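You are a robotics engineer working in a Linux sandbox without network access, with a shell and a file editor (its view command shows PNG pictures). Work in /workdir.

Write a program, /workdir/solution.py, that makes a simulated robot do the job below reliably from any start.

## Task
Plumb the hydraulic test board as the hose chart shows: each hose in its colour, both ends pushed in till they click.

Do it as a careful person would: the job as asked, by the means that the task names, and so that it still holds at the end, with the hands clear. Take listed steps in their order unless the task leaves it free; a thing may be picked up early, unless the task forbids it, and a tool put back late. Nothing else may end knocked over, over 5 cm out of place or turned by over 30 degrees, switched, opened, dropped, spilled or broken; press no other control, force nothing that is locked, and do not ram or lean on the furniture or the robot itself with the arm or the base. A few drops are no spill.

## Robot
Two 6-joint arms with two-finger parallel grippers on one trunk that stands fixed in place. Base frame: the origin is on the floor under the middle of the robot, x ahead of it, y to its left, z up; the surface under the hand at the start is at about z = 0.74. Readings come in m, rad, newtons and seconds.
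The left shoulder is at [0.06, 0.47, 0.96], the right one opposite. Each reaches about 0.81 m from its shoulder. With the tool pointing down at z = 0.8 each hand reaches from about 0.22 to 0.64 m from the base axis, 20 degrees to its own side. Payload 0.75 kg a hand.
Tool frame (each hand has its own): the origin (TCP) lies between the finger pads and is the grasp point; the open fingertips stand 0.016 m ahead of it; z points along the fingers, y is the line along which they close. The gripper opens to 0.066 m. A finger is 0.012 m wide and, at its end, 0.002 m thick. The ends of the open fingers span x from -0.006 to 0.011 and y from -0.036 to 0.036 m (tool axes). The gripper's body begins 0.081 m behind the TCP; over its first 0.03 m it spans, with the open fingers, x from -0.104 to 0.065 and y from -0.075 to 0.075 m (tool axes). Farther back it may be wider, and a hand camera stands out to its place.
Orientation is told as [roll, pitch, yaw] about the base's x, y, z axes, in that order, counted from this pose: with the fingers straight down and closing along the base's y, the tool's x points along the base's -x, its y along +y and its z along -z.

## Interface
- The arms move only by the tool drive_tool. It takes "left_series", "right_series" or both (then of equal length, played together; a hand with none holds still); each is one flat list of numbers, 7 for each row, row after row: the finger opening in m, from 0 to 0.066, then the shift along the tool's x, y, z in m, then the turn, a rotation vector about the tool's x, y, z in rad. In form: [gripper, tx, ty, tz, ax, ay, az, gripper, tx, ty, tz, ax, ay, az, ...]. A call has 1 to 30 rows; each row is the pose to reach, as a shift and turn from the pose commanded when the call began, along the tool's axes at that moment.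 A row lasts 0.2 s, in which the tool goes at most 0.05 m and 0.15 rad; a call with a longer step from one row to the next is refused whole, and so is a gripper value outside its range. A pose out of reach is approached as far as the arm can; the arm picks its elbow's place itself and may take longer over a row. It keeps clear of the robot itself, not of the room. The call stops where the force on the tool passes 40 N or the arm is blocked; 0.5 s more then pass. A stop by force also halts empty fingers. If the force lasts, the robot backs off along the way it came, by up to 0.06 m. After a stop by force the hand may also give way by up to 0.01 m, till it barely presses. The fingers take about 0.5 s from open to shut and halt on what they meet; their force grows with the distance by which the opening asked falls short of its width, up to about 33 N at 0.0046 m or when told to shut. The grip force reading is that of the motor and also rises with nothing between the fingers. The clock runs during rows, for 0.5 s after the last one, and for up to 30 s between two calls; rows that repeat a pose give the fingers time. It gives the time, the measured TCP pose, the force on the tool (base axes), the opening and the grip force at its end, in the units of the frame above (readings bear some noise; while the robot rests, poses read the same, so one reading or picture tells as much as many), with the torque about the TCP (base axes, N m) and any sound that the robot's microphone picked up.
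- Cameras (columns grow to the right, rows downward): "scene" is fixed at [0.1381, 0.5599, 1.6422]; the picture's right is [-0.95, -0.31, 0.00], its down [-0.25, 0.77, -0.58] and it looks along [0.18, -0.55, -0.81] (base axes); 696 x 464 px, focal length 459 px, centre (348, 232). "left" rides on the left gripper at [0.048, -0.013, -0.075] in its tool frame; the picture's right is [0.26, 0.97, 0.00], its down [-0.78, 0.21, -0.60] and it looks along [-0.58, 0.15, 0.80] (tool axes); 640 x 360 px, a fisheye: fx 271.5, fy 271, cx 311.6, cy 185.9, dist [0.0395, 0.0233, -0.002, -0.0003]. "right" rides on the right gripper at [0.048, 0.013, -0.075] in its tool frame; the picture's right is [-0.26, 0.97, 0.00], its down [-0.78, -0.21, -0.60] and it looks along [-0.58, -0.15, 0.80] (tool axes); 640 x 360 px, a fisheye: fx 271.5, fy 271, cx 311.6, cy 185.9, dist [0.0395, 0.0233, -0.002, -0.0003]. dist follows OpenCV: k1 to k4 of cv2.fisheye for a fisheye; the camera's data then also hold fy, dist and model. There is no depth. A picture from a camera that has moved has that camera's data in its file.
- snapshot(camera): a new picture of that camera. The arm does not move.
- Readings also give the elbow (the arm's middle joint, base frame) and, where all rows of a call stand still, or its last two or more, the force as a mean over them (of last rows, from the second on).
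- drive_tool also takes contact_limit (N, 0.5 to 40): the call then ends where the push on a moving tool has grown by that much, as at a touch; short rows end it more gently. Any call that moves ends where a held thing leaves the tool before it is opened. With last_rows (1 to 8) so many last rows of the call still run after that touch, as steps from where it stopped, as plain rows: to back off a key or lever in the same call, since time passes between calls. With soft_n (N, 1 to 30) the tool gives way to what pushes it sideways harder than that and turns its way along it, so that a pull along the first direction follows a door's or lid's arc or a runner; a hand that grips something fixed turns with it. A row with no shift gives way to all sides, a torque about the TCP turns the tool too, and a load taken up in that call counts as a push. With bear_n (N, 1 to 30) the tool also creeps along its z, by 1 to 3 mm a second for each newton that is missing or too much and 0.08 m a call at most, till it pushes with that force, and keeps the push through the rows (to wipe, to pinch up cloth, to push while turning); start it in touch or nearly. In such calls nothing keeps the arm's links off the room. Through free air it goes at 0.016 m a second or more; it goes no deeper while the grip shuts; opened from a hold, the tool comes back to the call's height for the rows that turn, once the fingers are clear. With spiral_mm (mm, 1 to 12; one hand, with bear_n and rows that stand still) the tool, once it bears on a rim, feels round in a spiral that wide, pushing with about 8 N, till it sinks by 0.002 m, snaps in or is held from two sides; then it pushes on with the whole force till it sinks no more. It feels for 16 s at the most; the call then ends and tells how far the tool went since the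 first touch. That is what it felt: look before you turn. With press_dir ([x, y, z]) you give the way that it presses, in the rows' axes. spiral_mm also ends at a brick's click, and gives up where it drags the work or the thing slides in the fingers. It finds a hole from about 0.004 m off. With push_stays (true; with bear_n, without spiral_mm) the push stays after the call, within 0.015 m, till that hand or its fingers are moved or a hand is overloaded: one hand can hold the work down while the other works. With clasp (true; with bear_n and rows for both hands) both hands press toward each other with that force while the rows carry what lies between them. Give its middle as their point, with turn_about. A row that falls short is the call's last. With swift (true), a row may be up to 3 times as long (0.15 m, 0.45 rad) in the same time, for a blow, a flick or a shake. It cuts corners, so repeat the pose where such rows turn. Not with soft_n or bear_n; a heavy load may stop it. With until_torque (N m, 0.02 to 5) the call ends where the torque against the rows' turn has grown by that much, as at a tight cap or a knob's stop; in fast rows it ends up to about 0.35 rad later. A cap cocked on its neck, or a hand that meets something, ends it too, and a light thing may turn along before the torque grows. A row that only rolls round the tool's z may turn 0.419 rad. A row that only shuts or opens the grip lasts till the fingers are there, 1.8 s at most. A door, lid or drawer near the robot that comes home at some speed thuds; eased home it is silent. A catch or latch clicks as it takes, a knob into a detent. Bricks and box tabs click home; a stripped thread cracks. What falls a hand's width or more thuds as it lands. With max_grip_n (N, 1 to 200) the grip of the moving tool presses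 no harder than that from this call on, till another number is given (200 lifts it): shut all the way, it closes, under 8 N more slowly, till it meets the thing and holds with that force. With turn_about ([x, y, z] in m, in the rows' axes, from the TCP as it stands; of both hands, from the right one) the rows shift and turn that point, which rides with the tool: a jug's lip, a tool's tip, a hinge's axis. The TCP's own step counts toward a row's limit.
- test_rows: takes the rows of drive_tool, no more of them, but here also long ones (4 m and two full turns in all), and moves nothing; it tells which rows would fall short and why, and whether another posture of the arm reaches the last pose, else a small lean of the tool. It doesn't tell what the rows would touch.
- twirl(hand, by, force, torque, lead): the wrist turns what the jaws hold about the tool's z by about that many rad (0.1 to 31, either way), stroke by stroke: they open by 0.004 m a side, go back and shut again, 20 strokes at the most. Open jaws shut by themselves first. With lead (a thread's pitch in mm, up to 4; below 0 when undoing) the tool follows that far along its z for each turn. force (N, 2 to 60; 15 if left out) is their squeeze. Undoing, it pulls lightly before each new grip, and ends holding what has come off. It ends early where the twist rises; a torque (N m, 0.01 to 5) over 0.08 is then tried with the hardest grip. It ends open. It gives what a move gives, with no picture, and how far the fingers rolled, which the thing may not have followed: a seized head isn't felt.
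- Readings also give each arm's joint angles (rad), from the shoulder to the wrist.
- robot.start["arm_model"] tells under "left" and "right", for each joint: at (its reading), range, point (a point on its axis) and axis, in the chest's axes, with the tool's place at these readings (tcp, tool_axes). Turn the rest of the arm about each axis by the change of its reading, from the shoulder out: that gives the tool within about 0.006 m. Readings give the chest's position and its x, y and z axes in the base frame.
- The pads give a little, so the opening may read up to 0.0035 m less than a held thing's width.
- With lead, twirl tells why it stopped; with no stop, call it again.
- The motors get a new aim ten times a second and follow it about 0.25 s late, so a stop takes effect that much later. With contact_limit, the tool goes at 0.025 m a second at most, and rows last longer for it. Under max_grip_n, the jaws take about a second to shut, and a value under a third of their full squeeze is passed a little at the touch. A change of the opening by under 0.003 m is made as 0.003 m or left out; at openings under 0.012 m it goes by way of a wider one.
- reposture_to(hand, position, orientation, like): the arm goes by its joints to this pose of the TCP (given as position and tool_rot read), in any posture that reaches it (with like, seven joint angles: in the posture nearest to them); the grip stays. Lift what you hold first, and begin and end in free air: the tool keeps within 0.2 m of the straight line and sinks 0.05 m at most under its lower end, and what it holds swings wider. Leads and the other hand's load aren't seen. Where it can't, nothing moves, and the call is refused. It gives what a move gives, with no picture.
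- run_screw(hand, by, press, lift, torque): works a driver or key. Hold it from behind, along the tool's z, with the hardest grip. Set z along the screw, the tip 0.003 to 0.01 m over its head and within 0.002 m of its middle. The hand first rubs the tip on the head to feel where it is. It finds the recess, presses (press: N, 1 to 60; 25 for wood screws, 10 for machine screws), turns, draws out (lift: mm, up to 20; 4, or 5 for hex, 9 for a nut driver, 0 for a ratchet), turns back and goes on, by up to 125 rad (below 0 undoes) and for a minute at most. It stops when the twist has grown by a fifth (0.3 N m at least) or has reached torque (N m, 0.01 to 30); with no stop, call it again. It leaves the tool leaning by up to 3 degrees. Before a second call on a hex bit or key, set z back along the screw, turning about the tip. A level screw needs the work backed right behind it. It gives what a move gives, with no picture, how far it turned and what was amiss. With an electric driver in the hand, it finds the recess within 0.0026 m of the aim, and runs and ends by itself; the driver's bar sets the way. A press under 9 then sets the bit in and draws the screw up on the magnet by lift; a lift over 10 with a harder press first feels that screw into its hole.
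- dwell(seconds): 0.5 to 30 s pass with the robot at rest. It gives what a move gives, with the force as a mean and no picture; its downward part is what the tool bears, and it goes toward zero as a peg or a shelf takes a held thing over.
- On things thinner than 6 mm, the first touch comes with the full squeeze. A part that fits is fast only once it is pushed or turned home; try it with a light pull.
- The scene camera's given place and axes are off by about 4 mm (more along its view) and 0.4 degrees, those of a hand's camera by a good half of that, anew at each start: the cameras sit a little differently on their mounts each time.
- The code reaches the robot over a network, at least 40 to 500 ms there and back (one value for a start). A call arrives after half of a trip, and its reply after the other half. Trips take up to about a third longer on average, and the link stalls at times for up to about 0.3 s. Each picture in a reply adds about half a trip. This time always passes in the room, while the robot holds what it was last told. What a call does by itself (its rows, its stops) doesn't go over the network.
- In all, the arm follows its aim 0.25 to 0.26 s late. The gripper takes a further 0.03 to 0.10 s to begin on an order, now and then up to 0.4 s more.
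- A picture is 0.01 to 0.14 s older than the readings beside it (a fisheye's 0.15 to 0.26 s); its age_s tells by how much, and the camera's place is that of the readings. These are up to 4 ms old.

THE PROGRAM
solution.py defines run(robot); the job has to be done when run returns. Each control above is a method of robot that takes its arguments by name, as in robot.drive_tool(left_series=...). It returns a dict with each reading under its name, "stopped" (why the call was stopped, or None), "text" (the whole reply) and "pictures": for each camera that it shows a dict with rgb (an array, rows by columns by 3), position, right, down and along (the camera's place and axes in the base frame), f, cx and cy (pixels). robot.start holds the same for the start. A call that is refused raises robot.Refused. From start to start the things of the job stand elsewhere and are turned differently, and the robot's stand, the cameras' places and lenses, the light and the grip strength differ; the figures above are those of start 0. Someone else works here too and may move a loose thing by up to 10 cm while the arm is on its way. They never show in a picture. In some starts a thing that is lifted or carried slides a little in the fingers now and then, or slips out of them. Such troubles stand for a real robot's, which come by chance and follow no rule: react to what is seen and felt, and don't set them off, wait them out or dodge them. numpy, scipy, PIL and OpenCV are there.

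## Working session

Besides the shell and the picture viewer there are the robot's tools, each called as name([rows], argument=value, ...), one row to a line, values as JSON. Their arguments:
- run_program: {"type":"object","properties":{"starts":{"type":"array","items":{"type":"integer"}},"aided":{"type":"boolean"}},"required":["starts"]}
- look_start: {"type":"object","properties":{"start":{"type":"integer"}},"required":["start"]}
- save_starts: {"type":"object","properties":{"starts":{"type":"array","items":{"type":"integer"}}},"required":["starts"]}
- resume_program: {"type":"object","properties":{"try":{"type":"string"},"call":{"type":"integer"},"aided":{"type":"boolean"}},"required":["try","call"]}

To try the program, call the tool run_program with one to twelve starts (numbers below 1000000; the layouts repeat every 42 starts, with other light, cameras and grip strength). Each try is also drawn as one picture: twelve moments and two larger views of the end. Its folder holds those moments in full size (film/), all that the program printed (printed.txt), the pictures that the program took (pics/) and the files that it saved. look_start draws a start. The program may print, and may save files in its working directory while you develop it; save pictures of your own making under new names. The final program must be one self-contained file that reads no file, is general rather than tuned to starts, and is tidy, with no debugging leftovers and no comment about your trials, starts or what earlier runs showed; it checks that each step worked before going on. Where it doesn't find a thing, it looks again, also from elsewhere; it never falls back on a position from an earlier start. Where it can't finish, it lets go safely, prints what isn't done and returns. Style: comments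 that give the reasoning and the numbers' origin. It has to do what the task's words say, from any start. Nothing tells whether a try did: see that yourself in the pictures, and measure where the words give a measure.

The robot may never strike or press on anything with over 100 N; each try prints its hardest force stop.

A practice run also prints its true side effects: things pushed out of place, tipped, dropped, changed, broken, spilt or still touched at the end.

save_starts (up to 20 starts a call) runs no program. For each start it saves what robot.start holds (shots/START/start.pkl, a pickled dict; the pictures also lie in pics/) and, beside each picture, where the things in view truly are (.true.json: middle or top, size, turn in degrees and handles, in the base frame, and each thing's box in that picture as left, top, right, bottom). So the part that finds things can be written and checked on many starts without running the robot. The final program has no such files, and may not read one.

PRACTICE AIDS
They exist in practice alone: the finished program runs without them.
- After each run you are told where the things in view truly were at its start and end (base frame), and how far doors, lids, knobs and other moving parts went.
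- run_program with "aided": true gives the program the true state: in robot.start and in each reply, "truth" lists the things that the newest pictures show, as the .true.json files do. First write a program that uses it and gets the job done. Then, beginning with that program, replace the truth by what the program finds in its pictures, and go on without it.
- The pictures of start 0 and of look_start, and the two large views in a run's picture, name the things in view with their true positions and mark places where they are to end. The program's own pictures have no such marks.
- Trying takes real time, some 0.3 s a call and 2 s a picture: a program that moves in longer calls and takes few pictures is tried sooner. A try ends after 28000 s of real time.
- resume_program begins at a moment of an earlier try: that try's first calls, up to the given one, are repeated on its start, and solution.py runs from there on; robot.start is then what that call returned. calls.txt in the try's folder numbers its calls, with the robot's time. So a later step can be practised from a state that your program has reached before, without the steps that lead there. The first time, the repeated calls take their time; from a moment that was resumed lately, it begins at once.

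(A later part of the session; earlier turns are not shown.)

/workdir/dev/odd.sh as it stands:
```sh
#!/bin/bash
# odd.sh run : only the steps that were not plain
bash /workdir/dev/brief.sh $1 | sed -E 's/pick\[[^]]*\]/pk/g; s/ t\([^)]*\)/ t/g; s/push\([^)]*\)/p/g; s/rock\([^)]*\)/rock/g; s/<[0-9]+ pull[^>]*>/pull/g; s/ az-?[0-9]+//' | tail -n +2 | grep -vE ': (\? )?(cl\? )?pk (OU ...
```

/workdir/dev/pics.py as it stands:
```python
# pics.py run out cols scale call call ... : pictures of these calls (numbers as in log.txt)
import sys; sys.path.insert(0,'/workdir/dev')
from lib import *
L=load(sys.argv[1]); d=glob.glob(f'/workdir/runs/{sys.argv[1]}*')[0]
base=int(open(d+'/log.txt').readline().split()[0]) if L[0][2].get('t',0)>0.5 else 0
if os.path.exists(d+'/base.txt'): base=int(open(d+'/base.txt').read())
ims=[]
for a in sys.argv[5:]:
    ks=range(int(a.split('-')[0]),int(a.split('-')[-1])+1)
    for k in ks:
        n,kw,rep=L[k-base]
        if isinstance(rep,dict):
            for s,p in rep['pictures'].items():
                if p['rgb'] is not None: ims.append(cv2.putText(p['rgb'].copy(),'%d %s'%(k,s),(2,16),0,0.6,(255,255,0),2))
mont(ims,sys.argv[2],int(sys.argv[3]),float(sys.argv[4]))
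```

View /workdir/v/a.png

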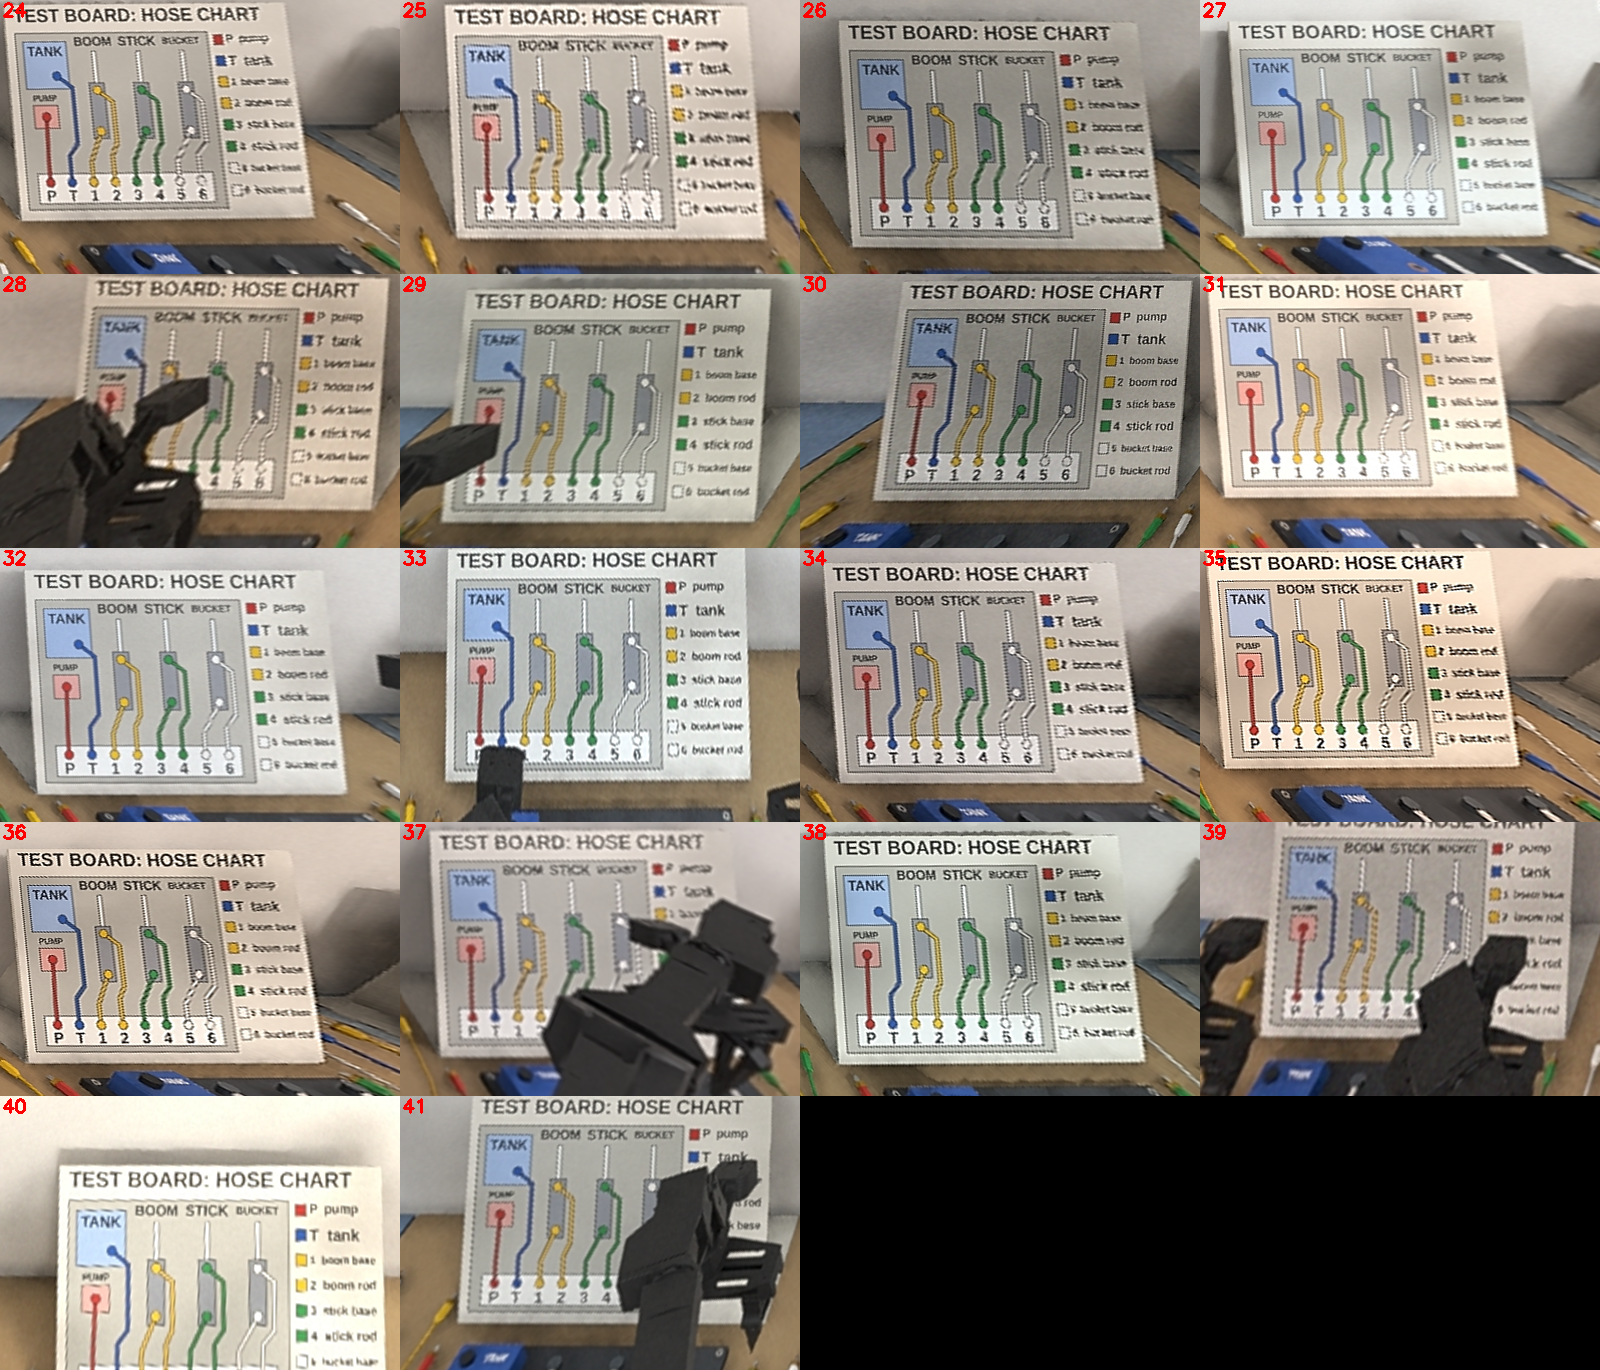

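run_program(starts=[84,86,89,93,95,97,102,103,85,88,90,92], aided=true)

```text
start 84: the program ran to its end; ended at 1402 s after 757 calls; force stops 1, the hardest at 40 N; side effects: none; picture: runs/044_start84/film.png
truly, at the start (base frame, m): red hose middle [0.395, 0.22, 0.743]; red hose end middle [0.249, 0.219, 0.746], turned -89.0 degrees; red hose end middle [0.542, 0.225, 0.746], turned -89.0 degrees; blue hose middle [0.412, -0.287, 0.743]; blue hose end middle [0.265, -0.282, 0.746], turned -91.0 degrees; blue hose end middle [0.558, -0.289, 0.746], turned -91.0 degrees; yellow hose middle [0.399, 0.265, 0.743]; yellow hose end middle [0.253, 0.259, 0.746], turned -88.0 degrees; yellow hose end middle [0.545, 0.267, 0.746], turned -88.0 degrees; yellow hose middle [0.416, -0.337, 0.743]; yellow hose end middle [0.27, -0.341, 0.746], turned -89.0 degrees; yellow hose end middle [0.562, -0.337, 0.746], turned -89.0 degrees; green hose middle [0.461, 0.29, 0.743]; green hose end middle [0.315, 0.306, 0.746], turned -95.0 degrees; green hose end middle [0.606, 0.278, 0.746], turned -95.0 degrees; green hose middle [0.379, -0.196, 0.743]
truly, at the end (base frame, m): red hose middle [0.356, 0.113, 0.822]; red hose end middle [0.3, 0.147, 0.789], turned -144.0 degrees; red hose end middle [0.41, 0.144, 0.789], turned -85.0 degrees; blue hose middle [0.375, 0.111, 0.819]; blue hose end middle [0.3, 0.109, 0.789], turned -146.0 degrees; blue hose end middle [0.48, 0.119, 0.789], turned -172.0 degrees; yellow hose middle [0.379, 0.026, 0.853]; yellow hose end middle [0.3, 0.033, 0.789], turned -146.0 degrees; yellow hose end middle [0.455, 0.05, 0.789], turned -10.0 degrees; yellow hose middle [0.336, 0.022, 0.828]; yellow hose end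 middle [0.3, 0.071, 0.789], turned -150.0 degrees; yellow hose end middle [0.385, 0.049, 0.789], turned -68.0 degrees; green hose middle [0.385, -0.022, 0.842]; green hose end middle [0.3, -0.043, 0.789], turned 26.0 degrees; green hose end middle [0.455, -0.031, 0.789], turned -62.0 degrees; green hose middle [0.36, 0.01, 0.848]
All hoses are in, and each end has clicked.

start 86: the program ran to its end; ended at 1282 s after 679 calls; force stops 0; side effects: none; picture: runs/044_start86/film.png
truly, at the start (base frame, m): red hose middle [0.492, 0.199, 0.743]; red hose end middle [0.346, 0.196, 0.746], turned -88.0 degrees; red hose end middle [0.638, 0.205, 0.746], turned -88.0 degrees; blue hose middle [0.512, -0.333, 0.744]; blue hose end middle [0.367, -0.314, 0.746], turned -95.0 degrees; blue hose end middle [0.658, -0.345, 0.746], turned -94.0 degrees; yellow hose middle [0.413, 0.21, 0.743]; yellow hose end middle [0.266, 0.208, 0.746], turned -90.0 degrees; yellow hose end middle [0.559, 0.21, 0.746], turned -90.0 degrees; yellow hose middle [0.472, -0.321, 0.743]; yellow hose end middle [0.332, -0.366, 0.746], turned -74.0 degrees; yellow hose end middle [0.611, -0.278, 0.746], turned -72.0 degrees; green hose middle [0.474, 0.256, 0.743]; green hose end middle [0.328, 0.264, 0.746], turned -93.0 degrees; green hose end middle [0.62, 0.25, 0.746], turned -93.0 degrees; green hose middle [0.404, -0.248, 0.743]
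truly, at the end (base frame, m): red hose middle [0.352, 0.059, 0.833]; red hose end middle [0.3, 0.098, 0.789], turned -147.0 degrees; red hose end middle [0.41, 0.094, 0.789], turned -76.0 degrees; blue hose middle [0.389, 0.044, 0.841]; blue hose end middle [0.3, 0.06, 0.789], turned -136.0 degrees; blue hose end middle [0.48, 0.069, 0.789], turned -20.0 degrees; yellow hose middle [0.384, -0.021, 0.854]; yellow hose end middle [0.3, -0.016, 0.789], turned -132.0 degrees; yellow hose end middle [0.455, -0.001, 0.789], turned 59.0 degrees; yellow hose middle [0.348, -0.009, 0.859]; yellow hose end middle [0.3, 0.021, 0.789], turned -138.0 degrees; yellow hose end middle [0.385, -0.001, 0.789], turned 15.0 degrees; green hose middle [0.379, -0.069, 0.851]; green hose end middle [0.3, -0.093, 0.789], turned 24.0 degrees; green hose end middle [0.455, -0.081, 0.789], turned -83.0 degrees; green hose middle [0.359, -0.04, 0.848]
All hoses are in, and each end has clicked.

start 89: the program ran to its end; ended at 1998 s after 922 calls; force stops 4, the hardest at 43 N; side effects: none; picture: runs/044_start89/film.png
truly, at the start (base frame, m): red hose middle [0.41, 0.272, 0.743]; red hose end middle [0.264, 0.274, 0.746], turned -90.0 degrees; red hose end middle [0.556, 0.274, 0.746], turned -90.0 degrees; blue hose middle [0.477, -0.221, 0.743]; blue hose end middle [0.331, -0.211, 0.746], turned -93.0 degrees; blue hose end middle [0.623, -0.226, 0.746], turned -93.0 degrees; yellow hose middle [0.38, 0.312, 0.743]; yellow hose end middle [0.233, 0.312, 0.746], turned -91.0 degrees; yellow hose end middle [0.526, 0.308, 0.746], turned -91.0 degrees; yellow hose middle [0.432, -0.268, 0.743]; yellow hose end middle [0.286, -0.264, 0.746], turned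 -92.0 degrees; yellow hose end middle [0.578, -0.275, 0.746], turned -92.0 degrees; green hose middle [0.519, 0.377, 0.743]; green hose end middle [0.373, 0.392, 0.746], turned -97.0 degrees; green hose end middle [0.665, 0.37, 0.746], turned -93.0 degrees; green hose middle [0.394, -0.152, 0.743]
truly, at the end (base frame, m): red hose middle [0.349, 0.16, 0.831]; red hose end middle [0.3, 0.197, 0.789], turned -128.0 degrees; red hose end middle [0.41, 0.194, 0.789], turned -117.0 degrees; blue hose middle [0.382, 0.141, 0.833]; blue hose end middle [0.3, 0.159, 0.789], turned 152.0 degrees; blue hose end middle [0.48, 0.169, 0.789], turned -20.0 degrees; yellow hose middle [0.384, 0.079, 0.852]; yellow hose end middle [0.3, 0.083, 0.789], turned -96.0 degrees; yellow hose end middle [0.455, 0.099, 0.789], turned 41.0 degrees; yellow hose middle [0.342, 0.075, 0.834]; yellow hose end middle [0.3, 0.121, 0.789], turned -146.0 degrees; yellow hose end middle [0.385, 0.099, 0.789], turned -40.0 degrees; green hose middle [0.386, 0.024, 0.851]; green hose end middle [0.3, 0.007, 0.789], turned 0.0 degrees; green hose end middle [0.455, 0.018, 0.789], turned -125.0 degrees; green hose middle [0.357, 0.064, 0.845]
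All hoses are in, and each end has clicked.

start 93: the program ran to its end; ended at 1498 s after 702 calls; force stops 1, the hardest at 40 N; side effects: none; picture: runs/044_start93/film.png
truly, at the start (base frame, m): red hose middle [0.403, 0.22, 0.743]; red hose end middle [0.257, 0.217, 0.746], turned -88.0 degrees; red hose end middle [0.549, 0.225, 0.746], turned -88.0 degrees; blue hose middle [0.534, -0.291, 0.743]; blue hose end middle [0.388, -0.299, 0.746], turned -86.0 degrees; blue hose end middle [0.68, -0.279, 0.746], turned -86.0 degrees; yellow hose middle [0.507, 0.27, 0.743]; yellow hose end middle [0.362, 0.286, 0.746], turned -97.0 degrees; yellow hose end middle [0.652, 0.25, 0.746], turned -97.0 degrees; yellow hose middle [0.461, -0.31, 0.743]; yellow hose end middle [0.316, -0.329, 0.746], turned -83.0 degrees; yellow hose end middle [0.606, -0.293, 0.746], turned -83.0 degrees; green hose middle [0.418, 0.311, 0.743]; green hose end middle [0.272, 0.312, 0.746], turned -90.0 degrees; green hose end middle [0.564, 0.312, 0.746], turned -90.0 degrees; green hose middle [0.408, -0.189, 0.743]
truly, at the end (base frame, m): red hose middle [0.351, 0.109, 0.828]; red hose end middle [0.3, 0.147, 0.789], turned -150.0 degrees; red hose end middle [0.41, 0.144, 0.789], turned -89.0 degrees; blue hose middle [0.389, 0.095, 0.843]; blue hose end middle [0.3, 0.109, 0.789], turned -142.0 degrees; blue hose end middle [0.48, 0.119, 0.789], turned -18.0 degrees; yellow hose middle [0.384, 0.023, 0.849]; yellow hose end middle [0.3, 0.033, 0.789], turned -145.0 degrees; yellow hose end middle [0.455, 0.05, 0.789], turned 73.0 degrees; yellow hose middle [0.339, 0.031, 0.809]; yellow hose end middle [0.3, 0.071, 0.789], turned -143.0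 degrees; yellow hose end middle [0.385, 0.049, 0.789], turned -62.0 degrees; green hose middle [0.377, -0.015, 0.848]; green hose end middle [0.3, -0.043, 0.789], turned 29.0 degrees; green hose end middle [0.455, -0.031, 0.789], turned -105.0 degrees; green hose middle [0.348, 0.001, 0.811]
All hoses are in, and each end has clicked.

start 95: the program ran to its end; ended at 2223 s after 967 calls; force stops 8, the hardest at 40 N; side effects: none; picture: runs/044_start95/film.png
truly, at the start (base frame, m): red hose middle [0.405, 0.179, 0.743]; red hose end middle [0.259, 0.181, 0.746], turned -90.0 degrees; red hose end middle [0.552, 0.18, 0.746], turned -90.0 degrees; blue hose middle [0.462, -0.332, 0.743]; blue hose end middle [0.315, -0.336, 0.746], turned -88.0 degrees; blue hose end middle [0.608, -0.324, 0.746], turned -88.0 degrees; yellow hose middle [0.41, 0.222, 0.743]; yellow hose end middle [0.264, 0.222, 0.746], turned -91.0 degrees; yellow hose end middle [0.556, 0.218, 0.746], turned -91.0 degrees; yellow hose middle [0.401, -0.363, 0.743]; yellow hose end middle [0.255, -0.37, 0.746], turned -88.0 degrees; yellow hose end middle [0.547, -0.36, 0.746], turned -88.0 degrees; green hose middle [0.471, 0.283, 0.743]; green hose end middle [0.325, 0.274, 0.746], turned -86.0 degrees; green hose end middle [0.616, 0.296, 0.746], turned -86.0 degrees; green hose middle [0.409, -0.248, 0.743]
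truly, at the end (base frame, m): red hose middle [0.345, 0.067, 0.812]; red hose end middle [0.3, 0.097, 0.789], turned -156.0 degrees; red hose end middle [0.41, 0.094, 0.789], turned -139.0 degrees; blue hose middle [0.388, 0.044, 0.816]; blue hose end middle [0.3, 0.059, 0.789], turned -147.0 degrees; blue hose end middle [0.48, 0.069, 0.789], turned -80.0 degrees; yellow hose middle [0.383, -0.01, 0.823]; yellow hose end middle [0.3, -0.017, 0.789], turned -143.0 degrees; yellow hose end middle [0.455, 0.0, 0.789], turned 14.0 degrees; yellow hose middle [0.35, -0.023, 0.842]; yellow hose end middle [0.3, 0.021, 0.789], turned -115.0 degrees; yellow hose end middle [0.385, 0.0, 0.789], turned -49.0 degrees; green hose middle [0.386, -0.068, 0.846]; green hose end middle [0.3, -0.093, 0.789], turned 14.0 degrees; green hose end middle [0.455, -0.08, 0.789], turned -87.0 degrees; green hose middle [0.361, -0.041, 0.851]
All hoses are in, and each end has clicked.

start 97: the program ran to its end; ended at 1285 s after 678 calls; force stops 0; side effects: none; picture: runs/044_start97/film.png
truly, at the start (base frame, m): red hose middle [0.41, 0.172, 0.743]; red hose end middle [0.264, 0.174, 0.746], turned -90.0 degrees; red hose end middle [0.556, 0.174, 0.746], turned -90.0 degrees; blue hose middle [0.509, -0.356, 0.744]; blue hose end middle [0.364, -0.34, 0.746], turned -92.0 degrees; blue hose end middle [0.655, -0.374, 0.746], turned -99.0 degrees; yellow hose middle [0.399, 0.208, 0.743]; yellow hose end middle [0.253, 0.207, 0.746], turned -90.0 degrees; yellow hose end middle [0.545, 0.206, 0.746], turned -90.0 degrees; yellow hose middle [0.439, -0.351, 0.743]; yellow hose end middle [0.293, -0.35, 0.746], turned -92.0 degrees; yellow hose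 end middle [0.585, -0.356, 0.746], turned -94.0 degrees; green hose middle [0.42, 0.253, 0.743]; green hose end middle [0.274, 0.252, 0.746], turned -89.0 degrees; green hose end middle [0.566, 0.257, 0.746], turned -89.0 degrees; green hose middle [0.383, -0.251, 0.743]
truly, at the end (base frame, m): red hose middle [0.357, 0.06, 0.837]; red hose end middle [0.3, 0.096, 0.789], turned -128.0 degrees; red hose end middle [0.41, 0.094, 0.789], turned -85.0 degrees; blue hose middle [0.386, 0.044, 0.836]; blue hose end middle [0.3, 0.059, 0.789], turned -142.0 degrees; blue hose end middle [0.48, 0.069, 0.789], turned -81.0 degrees; yellow hose middle [0.382, -0.024, 0.853]; yellow hose end middle [0.3, -0.017, 0.789], turned -127.0 degrees; yellow hose end middle [0.455, -0.001, 0.789], turned 15.0 degrees; yellow hose middle [0.344, -0.01, 0.86]; yellow hose end middle [0.3, 0.021, 0.789], turned -145.0 degrees; yellow hose end middle [0.385, -0.001, 0.789], turned 12.0 degrees; green hose middle [0.384, -0.074, 0.852]; green hose end middle [0.3, -0.093, 0.789], turned -5.0 degrees; green hose end middle [0.455, -0.081, 0.789], turned -126.0 degrees; green hose middle [0.356, -0.039, 0.849]
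All hoses are in, and each end has clicked.

start 102: the program ran to its end; ended at 1331 s after 725 calls; force stops 3, the hardest at 52 N; side effects: none; picture: runs/044_start102/film.png
truly, at the start (base frame, m): red hose middle [0.398, 0.218, 0.743]; red hose end middle [0.252, 0.222, 0.746], turned -91.0 degrees; red hose end middle [0.545, 0.217, 0.746], turned -91.0 degrees; blue hose middle [0.39, -0.282, 0.743]; blue hose end middle [0.243, -0.286, 0.746], turned -88.0 degrees; blue hose end middle [0.536, -0.274, 0.746], turned -88.0 degrees; yellow hose middle [0.515, 0.267, 0.743]; yellow hose end middle [0.371, 0.241, 0.746], turned -80.0 degrees; yellow hose end middle [0.66, 0.29, 0.746], turned -80.0 degrees; yellow hose middle [0.49, -0.32, 0.743]; yellow hose end middle [0.345, -0.341, 0.746], turned -82.0 degrees; yellow hose end middle [0.635, -0.301, 0.746], turned -82.0 degrees; green hose middle [0.451, 0.29, 0.743]; green hose end middle [0.305, 0.286, 0.746], turned -88.0 degrees; green hose end middle [0.597, 0.297, 0.746], turned -88.0 degrees; green hose middle [0.384, -0.2, 0.743]
truly, at the end (base frame, m): red hose middle [0.352, 0.109, 0.831]; red hose end middle [0.3, 0.147, 0.789], turned -143.0 degrees; red hose end middle [0.41, 0.144, 0.789], turned -84.0 degrees; blue hose middle [0.389, 0.094, 0.842]; blue hose end middle [0.3, 0.109, 0.789], turned -137.0 degrees; blue hose end middle [0.48, 0.12, 0.789], turned -20.0 degrees; yellow hose middle [0.384, 0.025, 0.852]; yellow hose end middle [0.3, 0.034, 0.789], turned -142.0 degrees; yellow hose end middle [0.455, 0.048, 0.789], turned 76.0 degrees; yellow hose middle [0.322, 0.07, 0.809]; yellow hose end middle [0.3, 0.071, 0.789], turned -138.0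 degrees; yellow hose end middle [0.385, 0.049, 0.789], turned 172.0 degrees; green hose middle [0.382, -0.016, 0.846]; green hose end middle [0.3, -0.043, 0.789], turned 21.0 degrees; green hose end middle [0.455, -0.031, 0.789], turned -95.0 degrees; green hose middle [0.357, 0.012, 0.847]
All hoses are in, and each end has clicked.

start 103: the program ran to its end; ended at 1730 s after 730 calls; force stops 0; side effects: none; picture: runs/044_start103/film.png
truly, at the start (base frame, m): red hose middle [0.479, 0.187, 0.743]; red hose end middle [0.334, 0.167, 0.746], turned -81.0 degrees; red hose end middle [0.622, 0.211, 0.746], turned -80.0 degrees; blue hose middle [0.42, -0.334, 0.743]; blue hose end middle [0.274, -0.336, 0.746], turned -89.0 degrees; blue hose end middle [0.566, -0.329, 0.746], turned -89.0 degrees; yellow hose middle [0.51, 0.25, 0.743]; yellow hose end middle [0.364, 0.236, 0.746], turned -85.0 degrees; yellow hose end middle [0.656, 0.26, 0.746], turned -85.0 degrees; yellow hose middle [0.411, -0.381, 0.743]; yellow hose end middle [0.265, -0.389, 0.746], turned -88.0 degrees; yellow hose end middle [0.557, -0.376, 0.746], turned -88.0 degrees; green hose middle [0.386, 0.2, 0.744]; green hose end middle [0.243, 0.177, 0.747], turned -87.0 degrees; green hose end middle [0.524, 0.247, 0.747], turned -66.0 degrees; green hose middle [0.395, -0.254, 0.743]
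truly, at the end (base frame, m): red hose middle [0.362, 0.074, 0.857]; red hose end middle [0.3, 0.097, 0.789], turned -95.0 degrees; red hose end middle [0.41, 0.094, 0.789], turned -7.0 degrees; blue hose middle [0.389, 0.042, 0.84]; blue hose end middle [0.3, 0.059, 0.789], turned -144.0 degrees; blue hose end middle [0.48, 0.069, 0.789], turned -18.0 degrees; yellow hose middle [0.382, -0.025, 0.852]; yellow hose end middle [0.3, -0.017, 0.789], turned -175.0 degrees; yellow hose end middle [0.455, -0.001, 0.789], turned 72.0 degrees; yellow hose middle [0.343, -0.016, 0.815]; yellow hose end middle [0.3, 0.021, 0.789], turned -175.0 degrees; yellow hose end middle [0.385, -0.001, 0.789], turned -62.0 degrees; green hose middle [0.376, -0.06, 0.843]; green hose end middle [0.3, -0.093, 0.789], turned 25.0 degrees; green hose end middle [0.455, -0.08, 0.789], turned -60.0 degrees; green hose middle [0.369, -0.048, 0.819]
All hoses are in, and each end has clicked.

start 85: the program ran to its end; ended at 1587 s after 840 calls; force stops 0; side effects: hose white a on the floor; hose white b on the floor; picture: runs/044_start85/film.png
truly, at the start (base frame, m): red hose middle [0.528, 0.203, 0.743]; red hose end middle [0.382, 0.191, 0.746], turned -85.0 degrees; red hose end middle [0.673, 0.217, 0.746], turned -85.0 degrees; blue hose middle [0.58, -0.351, 0.743]; blue hose end middle [0.434, -0.337, 0.746], turned -95.0 degrees; blue hose end middle [0.726, -0.36, 0.746], turned -95.0 degrees; yellow hose middle [0.436, 0.225, 0.743]; yellow hose end middle [0.29, 0.225, 0.746], turned -90.0 degrees; yellow hose end middle [0.582, 0.222, 0.746], turned -90.0 degrees; yellow hose middle [0.493, -0.367, 0.743]; yellow hose end middle [0.346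, -0.37, 0.746], turned -89.0 degrees; yellow hose end middle [0.639, -0.367, 0.746], turned -89.0 degrees; green hose middle [0.531, 0.265, 0.743]; green hose end middle [0.385, 0.253, 0.746], turned -85.0 degrees; green hose end middle [0.676, 0.28, 0.746], turned -85.0 degrees; green hose middle [0.448, -0.246, 0.743]
truly, at the end (base frame, m): red hose middle [0.413, 0.084, 0.862]; red hose end middle [0.35, 0.097, 0.789], turned -75.0 degrees; red hose end middle [0.46, 0.094, 0.789], turned -27.0 degrees; blue hose middle [0.449, 0.049, 0.818]; blue hose end middle [0.35, 0.059, 0.789], turned -25.0 degrees; blue hose end middle [0.53, 0.069, 0.789], turned -15.0 degrees; yellow hose middle [0.429, -0.039, 0.848]; yellow hose end middle [0.35, -0.017, 0.79], turned -88.0 degrees; yellow hose end middle [0.505, -0.001, 0.79], turned 44.0 degrees; yellow hose middle [0.407, -0.032, 0.834]; yellow hose end middle [0.35, 0.02, 0.789], turned -98.0 degrees; yellow hose end middle [0.435, 0.0, 0.791], turned 0.0 degrees; green hose middle [0.44, -0.079, 0.85]; green hose end middle [0.35, -0.093, 0.789], turned -36.0 degrees; green hose end middle [0.505, -0.081, 0.789], turned -96.0 degrees; green hose middle [0.407, -0.058, 0.822]
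Not done: the white hose from 6 to bucket rod.

start 88: the program ran to its end; ended at 1469 s after 704 calls; force stops 0; side effects: none; picture: runs/044_start88/film.png
truly, at the start (base frame, m): red hose middle [0.54, 0.279, 0.744]; red hose end middle [0.396, 0.275, 0.746], turned -95.0 degrees; red hose end middle [0.677, 0.324, 0.746], turned -108.0 degrees; blue hose middle [0.533, -0.204, 0.743]; blue hose end middle [0.39, -0.234, 0.746], turned -77.0 degrees; blue hose end middle [0.677, -0.177, 0.746], turned -82.0 degrees; yellow hose middle [0.435, 0.275, 0.745]; yellow hose end middle [0.289, 0.282, 0.746], turned -91.0 degrees; yellow hose end middle [0.579, 0.252, 0.746], turned -99.0 degrees; yellow hose middle [0.49, -0.255, 0.743]; yellow hose end middle [0.346, -0.279, 0.746], turned -81.0 degrees; yellow hose end middle [0.635, -0.233, 0.746], turned -81.0 degrees; green hose middle [0.589, 0.355, 0.743]; green hose end middle [0.443, 0.364, 0.746], turned -93.0 degrees; green hose end middle [0.735, 0.349, 0.746], turned -93.0 degrees; green hose middle [0.43, -0.185, 0.743]
truly, at the end (base frame, m): red hose middle [0.411, 0.159, 0.84]; red hose end middle [0.35, 0.197, 0.789], turned -131.0 degrees; red hose end middle [0.46, 0.194, 0.789], turned -25.0 degrees; blue hose middle [0.442, 0.158, 0.852]; blue hose end middle [0.35, 0.159, 0.789], turned -16.0 degrees; blue hose end middle [0.53, 0.169, 0.789], turned -47.0 degrees; yellow hose middle [0.432, 0.084, 0.858]; yellow hose end middle [0.35, 0.083, 0.789], turned -74.0 degrees; yellow hose end middle [0.505, 0.099, 0.789], turned 13.0 degrees; yellow hose middle [0.407, 0.115, 0.861]; yellow hose end middle [0.35, 0.121, 0.789], turned -102.0 degrees; yellow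 hose end middle [0.435, 0.099, 0.789], turned -5.0 degrees; green hose middle [0.433, 0.01, 0.852]; green hose end middle [0.35, 0.007, 0.789], turned -136.0 degrees; green hose end middle [0.505, 0.019, 0.789], turned -158.0 degrees; green hose middle [0.406, 0.039, 0.863]
All hoses are in, and each end has clicked.

start 90: the program ran to its end; ended at 1509 s after 727 calls; force stops 1, the hardest at 40 N; side effects: none; picture: runs/044_start90/film.png
truly, at the start (base frame, m): red hose middle [0.46, 0.172, 0.743]; red hose end middle [0.314, 0.174, 0.746], turned -90.0 degrees; red hose end middle [0.606, 0.174, 0.746], turned -90.0 degrees; blue hose middle [0.532, -0.325, 0.743]; blue hose end middle [0.387, -0.314, 0.746], turned -94.0 degrees; blue hose end middle [0.679, -0.333, 0.746], turned -94.0 degrees; yellow hose middle [0.533, 0.254, 0.743]; yellow hose end middle [0.389, 0.276, 0.746], turned -99.0 degrees; yellow hose end middle [0.677, 0.228, 0.746], turned -99.0 degrees; yellow hose middle [0.474, -0.381, 0.743]; yellow hose end middle [0.327, -0.381, 0.746], turned -91.0 degrees; yellow hose end middle [0.62, -0.384, 0.746], turned -91.0 degrees; green hose middle [0.477, 0.243, 0.744]; green hose end middle [0.331, 0.244, 0.746], turned -90.0 degrees; green hose end middle [0.623, 0.247, 0.746], turned -88.0 degrees; green hose middle [0.46, -0.247, 0.743]
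truly, at the end (base frame, m): red hose middle [0.414, 0.08, 0.859]; red hose end middle [0.35, 0.097, 0.789], turned -75.0 degrees; red hose end middle [0.46, 0.094, 0.789], turned -25.0 degrees; blue hose middle [0.435, 0.07, 0.85]; blue hose end middle [0.35, 0.059, 0.789], turned 49.0 degrees; blue hose end middle [0.53, 0.069, 0.789], turned -74.0 degrees; yellow hose middle [0.431, -0.014, 0.858]; yellow hose end middle [0.35, -0.017, 0.789], turned -23.0 degrees; yellow hose end middle [0.505, -0.001, 0.789], turned -27.0 degrees; yellow hose middle [0.398, 0.0, 0.864]; yellow hose end middle [0.349, 0.021, 0.789], turned -82.0 degrees; yellow hose end middle [0.435, -0.001, 0.789], turned -4.0 degrees; green hose middle [0.433, -0.08, 0.857]; green hose end middle [0.35, -0.093, 0.789], turned -42.0 degrees; green hose end middle [0.505, -0.081, 0.789], turned -97.0 degrees; green hose middle [0.407, -0.054, 0.862]
All hoses are in, and each end has clicked.

start 92: the program ran to its end; ended at 1389 s after 692 calls; force stops 0; side effects: none; picture: runs/044_start92/film.png
truly, at the start (base frame, m): red hose middle [0.431, 0.129, 0.743]; red hose end middle [0.285, 0.134, 0.746], turned -91.0 degrees; red hose end middle [0.577, 0.127, 0.746], turned -91.0 degrees; blue hose middle [0.524, -0.408, 0.743]; blue hose end middle [0.382, -0.373, 0.746], turned -103.0 degrees; blue hose end middle [0.667, -0.441, 0.746], turned -102.0 degrees; yellow hose middle [0.492, 0.16, 0.743]; yellow hose end middle [0.346, 0.158, 0.746], turned -90.0 degrees; yellow hose end middle [0.639, 0.159, 0.746], turned -90.0 degrees; yellow hose middle [0.465, -0.416, 0.744]; yellow hose end middle [0.319, -0.42, 0.746], turned -90.0 degrees; yellow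 hose end middle [0.611, -0.405, 0.746], turned -81.0 degrees; green hose middle [0.524, 0.205, 0.743]; green hose end middle [0.378, 0.208, 0.746], turned -91.0 degrees; green hose end middle [0.67, 0.205, 0.746], turned -91.0 degrees; green hose middle [0.442, -0.299, 0.743]
truly, at the end (base frame, m): red hose middle [0.412, 0.037, 0.863]; red hose end middle [0.35, 0.047, 0.789], turned -73.0 degrees; red hose end middle [0.46, 0.044, 0.789], turned -30.0 degrees; blue hose middle [0.443, 0.011, 0.851]; blue hose end middle [0.35, 0.009, 0.789], turned -16.0 degrees; blue hose end middle [0.53, 0.019, 0.789], turned -20.0 degrees; yellow hose middle [0.434, -0.065, 0.856]; yellow hose end middle [0.35, -0.067, 0.789], turned -87.0 degrees; yellow hose end middle [0.505, -0.051, 0.789], turned 62.0 degrees; yellow hose middle [0.408, -0.058, 0.856]; yellow hose end middle [0.35, -0.029, 0.789], turned -78.0 degrees; yellow hose end middle [0.435, -0.051, 0.789], turned -51.0 degrees; green hose middle [0.433, -0.151, 0.854]; green hose end middle [0.35, -0.143, 0.789], turned -114.0 degrees; green hose end middle [0.505, -0.131, 0.789], turned -93.0 degrees; green hose middle [0.403, -0.115, 0.865]
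All hoses are in, and each end has clicked.
```

```bash
cd /workdir/dev; for r in 85 84 86 89 93 95 97 102 103 88 90 92; do echo "--- $r"; bash odd.sh 044_start$r; done
```

```text
--- 85
46 92s passes [('yellow', 'right'), ('blue', 'right'), ('green', 'left'), ('white', 'left')]:
66 130s receive yellow left: pk <84 REFUSED reposture_to it found no way there; nothing moved> laid
304 570s plug yellow boom base @1: ? pk slide2.0 t t SNAP p
514 952s plug green stick rod @4: ? pk t t t t t p rock rock slide-2.5 laid
570 1060s plug white 5 : pk THUD, THUD t t SNAP p
620 1156s plug white 6 : L <628 TROUBLE 4.7150 3> cl? OUT <635 MISS [ 0.06  0.02 -0.01  0.01 -0.01  0.04]> cl? noOUT cl? L L L L L L L L <661 TROUBLE 4.5091 3> noOUT <663 TROUBLE 4.0336 1> cl? OUT L L L L L L L
680 1270s plug white 6 : L L L L L L L L L cl? OUT L L L L L L L
736 1382s plug white 6 : L <742 TROUBLE 5.9275 3> noOUT cl? OUT L L L L L L L L <768 TROUBLE 5.9387 3> noOUT cl? OUT L L L L L L L
788 1484s plug white 6 : L L L L L L L L L L L L L L L L
834 1575s inspect right: <839 END> <839 real 3502 cpu 129>
--- 84
46 92s passes [('yellow', 'right'), ('blue', 'right'), ('green', 'left'), ('white', 'left')]:
335 630s plug blue T : pk t t t t SNAP p
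423 788s plug red pump @P: ? pk OUT slide2.5 t t SNAP p
537 992s plug green stick rod @4: ? pk OUT t t t t SNAP p
567 1051s plug white 5 : pk t t p STOP@593 rock rock slide-2.5 laid
626 1157s plug white bucket base @5: ? OUT pk t t SNAP p
680 1257s plug white bucket rod @6: ? pk noOUT <696 TROUBLE 4.0254 3> t t p rock rock slide-3.0 laid
715 1322s plug white bucket rod @6: cl? ? pk OUT t t p SNAP rock
752 1391s inspect right: <757 END> <757 real 3129 cpu 78>
--- 86
46 93s passes [('yellow', 'right'), ('blue', 'right'), ('green', 'left'), ('white', 'left')]:
133 261s give blue right: <141 crowded 1> pk laid
390 737s plug red P : OUT pk t t SNAP p
419 790s plug red pump @P: ? pk OUT t t t t p SNAP rock
674 1272s inspect right: <679 END> <679 real 2708 cpu 72>
--- 89
46 105s passes [('yellow', 'right'), ('blue', 'right'), ('green', 'left'), ('white', 'left')]:
88 200s give green left: <96 crowded 0> pk STOP@104 <104 MISS [ 0.08  0.01  0.02  0.03  0.03 -0.01]> laid
132 297s give blue right: <141 crowded 0> pk laid
153 344s receive blue left: pk <172 MISS [-0.02  0.02 -0.   -0.05 -0.01  0.04]> <173 MISS [-0.02  0.01 -0.   -0.08 -0.01  0.06]> <175 MISS [-0.01  0.01 -0.   -0.05 -0.01  0.04]> laid
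176 396s give white left: L L L L L cl? L cl? L L L L L L L L L L
221 495s receive white right: <227 on board 0 0 ['mid [0.305  0.1105 0.7966] az 117 dip 39 s 0.44', 'mid [0.3055 0.035  0.8007] az 111 dip 39 s 0> <229 on board 0 0.1000 ['mid [0.3045 0.0061 0.8017] az -142 dip 66 s 0.52', 'mid [ 0.3041 -0.0678  0.8013] az 156
252 552s plug yellow 2 : pk t t t t p rock rock slide-11.0 laid
289 627s plug yellow 2 : <293 crowded 0> <293 crowded 0> LOOSE pk laid
379 804s plug yellow boom base @1: ? pk slide4.5 t t SNAP p
434 920s plug blue tank @T: ? pk noOUT t t t SNAP p
462 983s plug red P : OUT pk t t t t t t t t t t t p SNAP rock
585 1256s plug green 4 : pk t t p SNAP STOP@613 rock
644 1381s plug white 5 : <654 crowded 1> pk t t p SNAP rock
700 1501s plug white 6 : pk slide2.0 t t SNAP p
731 1567s plug white bucket rod @6: ? ? OUT LOOSE pk laid
753 1622s plug white bucket rod @6: cl? ? LOOSE pk STOP@772 laid
774 1666s plug white bucket rod @6: cl? ? OUT LOOSE pk laid
796 1720s plug white bucket rod @6: cl? ? LOOSE pk laid
816 1761s plug white bucket rod @6: OUT cl? ? LOOSE pk laid
838 1812s plug white bucket rod @6: cl? ? LOOSE pk STOP@857 laid
859 1854s plug white bucket rod @6: cl? ? LOOSE pk laid
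882 1906s plug white bucket rod @6: ? pk t t p SNAP rock
917 1986s inspect right: <922 END> <922 real 3949 cpu 126>
--- 93
46 104s passes [('yellow', 'right'), ('blue', 'right'), ('green', 'left'), ('white', 'left')]:
87 198s give green left: STOP@100 pk laid
251 546s plug yellow boom rod @2: ? pk slide3.0 t t t p SNAP rock
579 1238s plug white bucket base @5: ? pk t t p rock rock slide-2.5 laid
634 1351s plug white 6 : pk t t p SNAP rock
697 1487s inspect right: <702 END> <702 real 2987 cpu 72>
--- 95
46 111s passes [('yellow', 'right'), ('blue', 'right'), ('green', 'left'), ('white', 'left')]:
253 570s plug yellow boom rod @2: ? pk slide4.5 t t t SNAP p
308 689s plug yellow boom base @1: ? pk slide2.0 t t p rock rock STOP@336 STOP@337 <337 MISS [-0.01  0.05 -0.   -0.03  0.03  0.04]> STOP@339 t STOP@340 <340 TROUBLE 4.0017 3> STOP@341 <341 MISS [ 0.25  0.05 -0.01  1.36 -2.04 -1.72]> STOP@342 <342 MISS [-0.    
346 772s plug yellow boom base @1: ? ? ? OUT cl? cl? ? cl? ? <372 TROUBLE 5.5588 3> OUT <375 TROUBLE 4.3829 3> cl? ? ? cl? cl? cl? ? ? ? cl? OUT cl? ? cl? ? cl? OUT cl? OUT ? ? OUT cl? OUT cl? pull pull POP pull THUD STOP@456 <456 MISS [-0.34 -0.34  0.39  0.69
458 1067s plug yellow 1 : L cl? OUT <469 TROUBLE 4.3496 3> OUT cl? <481 TROUBLE 5.5294 3> pk noOUT t t t t t t t t t t SNAP p
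570 1348s plug blue tank @T: ? pk <587 NO PORT POSTURE> laid
591 1394s plug blue tank @T: pk slide5.5 t t p rock rock slide-12.0 laid
643 1497s plug red P : OUT pk t t SNAP p
672 1561s plug red pump @P: ? OUT pk t t SNAP p
729 1686s plug green stick base @3: ? pk t t p SNAP rock
839 1928s plug white bucket base @5: ? pk OUT t t p SNAP rock
867 1996s plug white 6 : pk t t p rock rock slide-3.0 laid
927 2126s plug white bucket rod @6: ? OUT pk OUT t t SNAP p
962 2211s inspect right: <967 END> <967 real 4259 cpu 113>
--- 97
46 94s passes [('yellow', 'right'), ('blue', 'right'), ('green', 'left'), ('white', 'left')]:
385 732s plug red P : OUT pk OUT t t t t t p SNAP rock
529 998s plug green stick rod @4: ? OUT pk t t SNAP p
637 1199s plug white bucket rod @6: ? OUT pk OUT slide1.5 t t SNAP p
673 1275s inspect right: <678 END> <678 real 2739 cpu 69>
--- 102
46 91s passes [('yellow', 'right'), ('blue', 'right'), ('green', 'left'), ('white', 'left')]:
250 470s plug yellow boom rod @2: ? pk slide3.0 t t SNAP p
303 563s plug yellow boom base @1: ? LOOSE STOP@315 STOP@317 pk ? LOOSE STOP@333 pk ? ? ? ? LOOSE pk laid
438 809s plug red P : OUT pk OUT t t SNAP p
685 1254s plug white bucket rod @6: ? pk noOUT <701 TROUBLE 4.3275 3> t t SNAP p
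720 1321s inspect right: <725 END> <725 real 2856 cpu 80>
--- 103
46 116s passes [('yellow', 'right'), ('blue', 'right'), ('green', 'left'), ('white', 'left')]:
249 598s plug yellow boom rod @2: ? STOP@264 pk ? pk t t SNAP p
321 764s plug yellow boom base @1: ? pk OUT t t t t t t t SNAP p
409 977s plug red P : OUT pk OUT t t t t t t p rock rock slide-3.0 laid
636 1510s plug white bucket base @5: ? OUT pk OUT t t SNAP p
725 1718s inspect right: <730 END> <730 real 3287 cpu 72>
--- 88
42 96s passes [('yellow', 'right'), ('blue', 'right'), ('green', 'left'), ('white', 'left')]:
104 222s receive green right: pk <124 REFUSED reposture_to it found no way there; nothing moved> laid
131 294s give blue right: <139 crowded 0> pk laid
301 642s plug yellow boom base @1: ? pk slide-1.5 t t t p rock rock slide-4.0 laid
405 852s plug red P : OUT pk OUT t t SNAP p
433 909s plug red pump @P: ? OUT pk t t SNAP p
485 1012s plug green stick base @3: ? pk t t t t SNAP p
635 1320s plug white bucket rod @6: ? OUT pk OUT t t p rock rock slide-3.0 laid
698 1458s inspect right: <703 END> <703 real 3121 cpu 73>
--- 90
46 101s passes [('yellow', 'right'), ('blue', 'right'), ('green', 'left'), ('white', 'left')]:
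130 282s give blue right: <138 crowded 1> pk laid
226 480s plug yellow 2 : <234 crowded 0> <234 crowded 0> LOOSE pk laid
245 512s plug yellow 2 : <249 crowded 0> <249 crowded 0> LOOSE pk laid
260 540s plug yellow 2 : <264 crowded 1> pk t t SNAP p
280 576s plug yellow boom rod @2: ? pk slide2.5 t t t t t t t p STOP@308 rock rock t t t t t t t t t t t t t t t laid
454 948s plug red P : OUT pk OUT t t SNAP p
689 1425s plug white bucket rod @6: ? OUT pk OUT t t SNAP p
722 1496s inspect right: <727 END> <727 real 3163 cpu 74>
--- 92
38 82s passes [('yellow', 'right'), ('blue', 'right'), ('green', 'left'), ('white', 'left')]:
58 123s receive yellow left: cl? pk <76 REFUSED reposture_to it found no way there; nothing moved> laid
105 222s receive green right: pk <125 REFUSED reposture_to it found no way there; nothing moved> laid
228 482s plug yellow 2 : <236 crowded 0> <236 crowded 0> LOOSE pk laid
320 656s plug yellow boom base @1: ? pk t t t t t t p rock rock slide-3.5 laid
530 1072s plug green 4 : OUT pk t t SNAP p
655 1313s plug white bucket rod @6: ? OUT pk t t SNAP p
685 1377s inspect right: <690 END> <690 real 2919 cpu 72>
```

```bash
cd /workdir/dev; grep -E '^(5[7-9][0-9]|60[0-9]) ' ../runs/044_start85/log.txt | cut -c1-230; grep -E 'laid|== (give|rec)' ../runs/044_start85/log.txt | head -16 | cut -c1-150;  python pics.py 044_start85 ../v/a.png 3 0.8 40-46 215-228 452-458 570-600
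```

```text
570 1060s   ck
570 1060s == plug white 5 anchor None
576 1070s  near ends white ['mid [ 0.3719 -0.2281  0.7462] az 167 dip 0 s 0.67', 'mid [ 0.323  -0.3149  0.7464] az -175 dip 1 s 0.64', 'mid [ 0.3722 -0.2287  0.7467] az 165 dip 1 s 0.65', 'mid [ 0.3233 -0.3147  0.7461] az -175 dip
580 1078s   close look mid [ 0.3726 -0.2281  0.7448] az 166 dip 1 s 0.71 
582 1081s   above mid [ 0.3727 -0.228   0.7446] az 166 dip 3 s 0.75 now 0.78 firm [52. 24.  0.  0.  0.] 0.0240 [0.44 0.84 1.45 0.4  1.39 0.51]
585 1085s   picked mid [ 0.3727 -0.228   0.7446] az 166 dip 3 s 0.73  miss [-0.1  1.7  0.2] theta 52.0 back 23.9 n 0.0 y 1.4 w 0.0122
586 1086s   landing [ 0.407 -0.293  0.746]
587 1089s   dangle mid [ 0.2925 -0.291   0.969 ] az 166 dip 20 s 1.00 [ 0.49 -0.01  1.88  0.21  1.52  0.7 ]
587 1089s   port 5 az 20 [ 1.12  0.46  2.25 -2.01  0.65  2.64]
588 1094s HEARD thud, thud
590 1096s   hold: slide -0.5 score 0.41 w 0.0122 
590 1096s   rings 2 [-0.3  0.5 -0.3]
591 1099s   tap    tip 1.9 4.8 -1.0 [ 2.3  0.5 11.8]
592 1102s   tap    tip 0.9 -0.7 -3.9 [ 0.2 -1.9  8.7]
593 1103s HEARD snap
593 1103s   push   tip 1.0 -0.5 -9.8 [-0.2  0.1 24.4]
596 1106s   ck
596 1106s == plug white bucket base anchor 5
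599 1115s  loose end? ['mid [ 0.4077 -0.2698  0.7498] az -129 dip 10 s 0.71', 'mid [ 0.4531 -0.1214  0.7587] az 108 dip -24 s 0.35', 'mid [ 0.4434 -0.0972  0.773 ] az 7 dip 48 s 0.35']
603 1128s   close look mid [ 0.4074 -0.2696  0.7457] az -128 dip 4 s 0.77 
605 1132s   above mid [ 0.4075 -0.2696  0.7457] az -128 dip 4 s 0.79 now 0.80 firm [57. 24.  0.  0.  2.] 0.0240 [ 0.6   0.84  1.38 -0.15  1.4  -0.25]
608 1135s   picked mid [ 0.4075 -0.2695  0.7457] az -128 dip 5 s 0.81  miss [ 1.2 -0.4  1.3] theta 56.0 back 23.0 n 2.9 y -1.8 w 0.0122
609 1137s   port bucket base az 65 [ 0.46  0.55  2.13 -1.   -0.66  0.47]
46 92s == give yellow right
65 126s   laid mid [0.3495 0.0241 0.7861] az 90 dip -0 s 1.00 [1.03 0.94 0.92 0.   1.27 2.6 ]
66 130s == receive yellow left
90 177s   laid mid [0.3245 0.3841 0.7461] az -180 dip -0 s 1.00 [-0.31  0.31  2.37 -0.    0.46  2.83]
91 184s == give green left
110 215s   laid mid [ 0.3495 -0.0159  0.7861] az -90 dip 0 s 1.00 [-1.03  0.92  0.97 -0.    1.25 -2.6 ]
111 220s == receive green right
133 259s   laid mid [ 0.4245 -0.3959  0.7461] az -180 dip -0 s 1.00 [0.2  0.5  1.98 0.   0.67 0.19]
134 262s == give blue right
153 292s   laid mid [0.3495 0.0241 0.7861] az 90 dip -0 s 1.00 [1.03 0.95 0.91 0.01 1.27 2.6 ]
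154 297s == receive blue left
174 338s   laid mid [0.3245 0.2741 0.7461] az -180 dip -0 s 1.00 [-0.62  0.41  2.17 -0.01  0.58  2.53]
176 346s == give white left
197 380s   laid mid [ 0.3495 -0.0159  0.7861] az -90 dip 0 s 1.00 [-1.03  0.93  0.95  0.    1.26  0.54]
198 386s == receive white right
217 422s   laid mid [ 0.3245 -0.3159  0.7461] az -180 dip -0 s 1.00 [0.52 0.36 2.26 0.   0.53 0.52]
```

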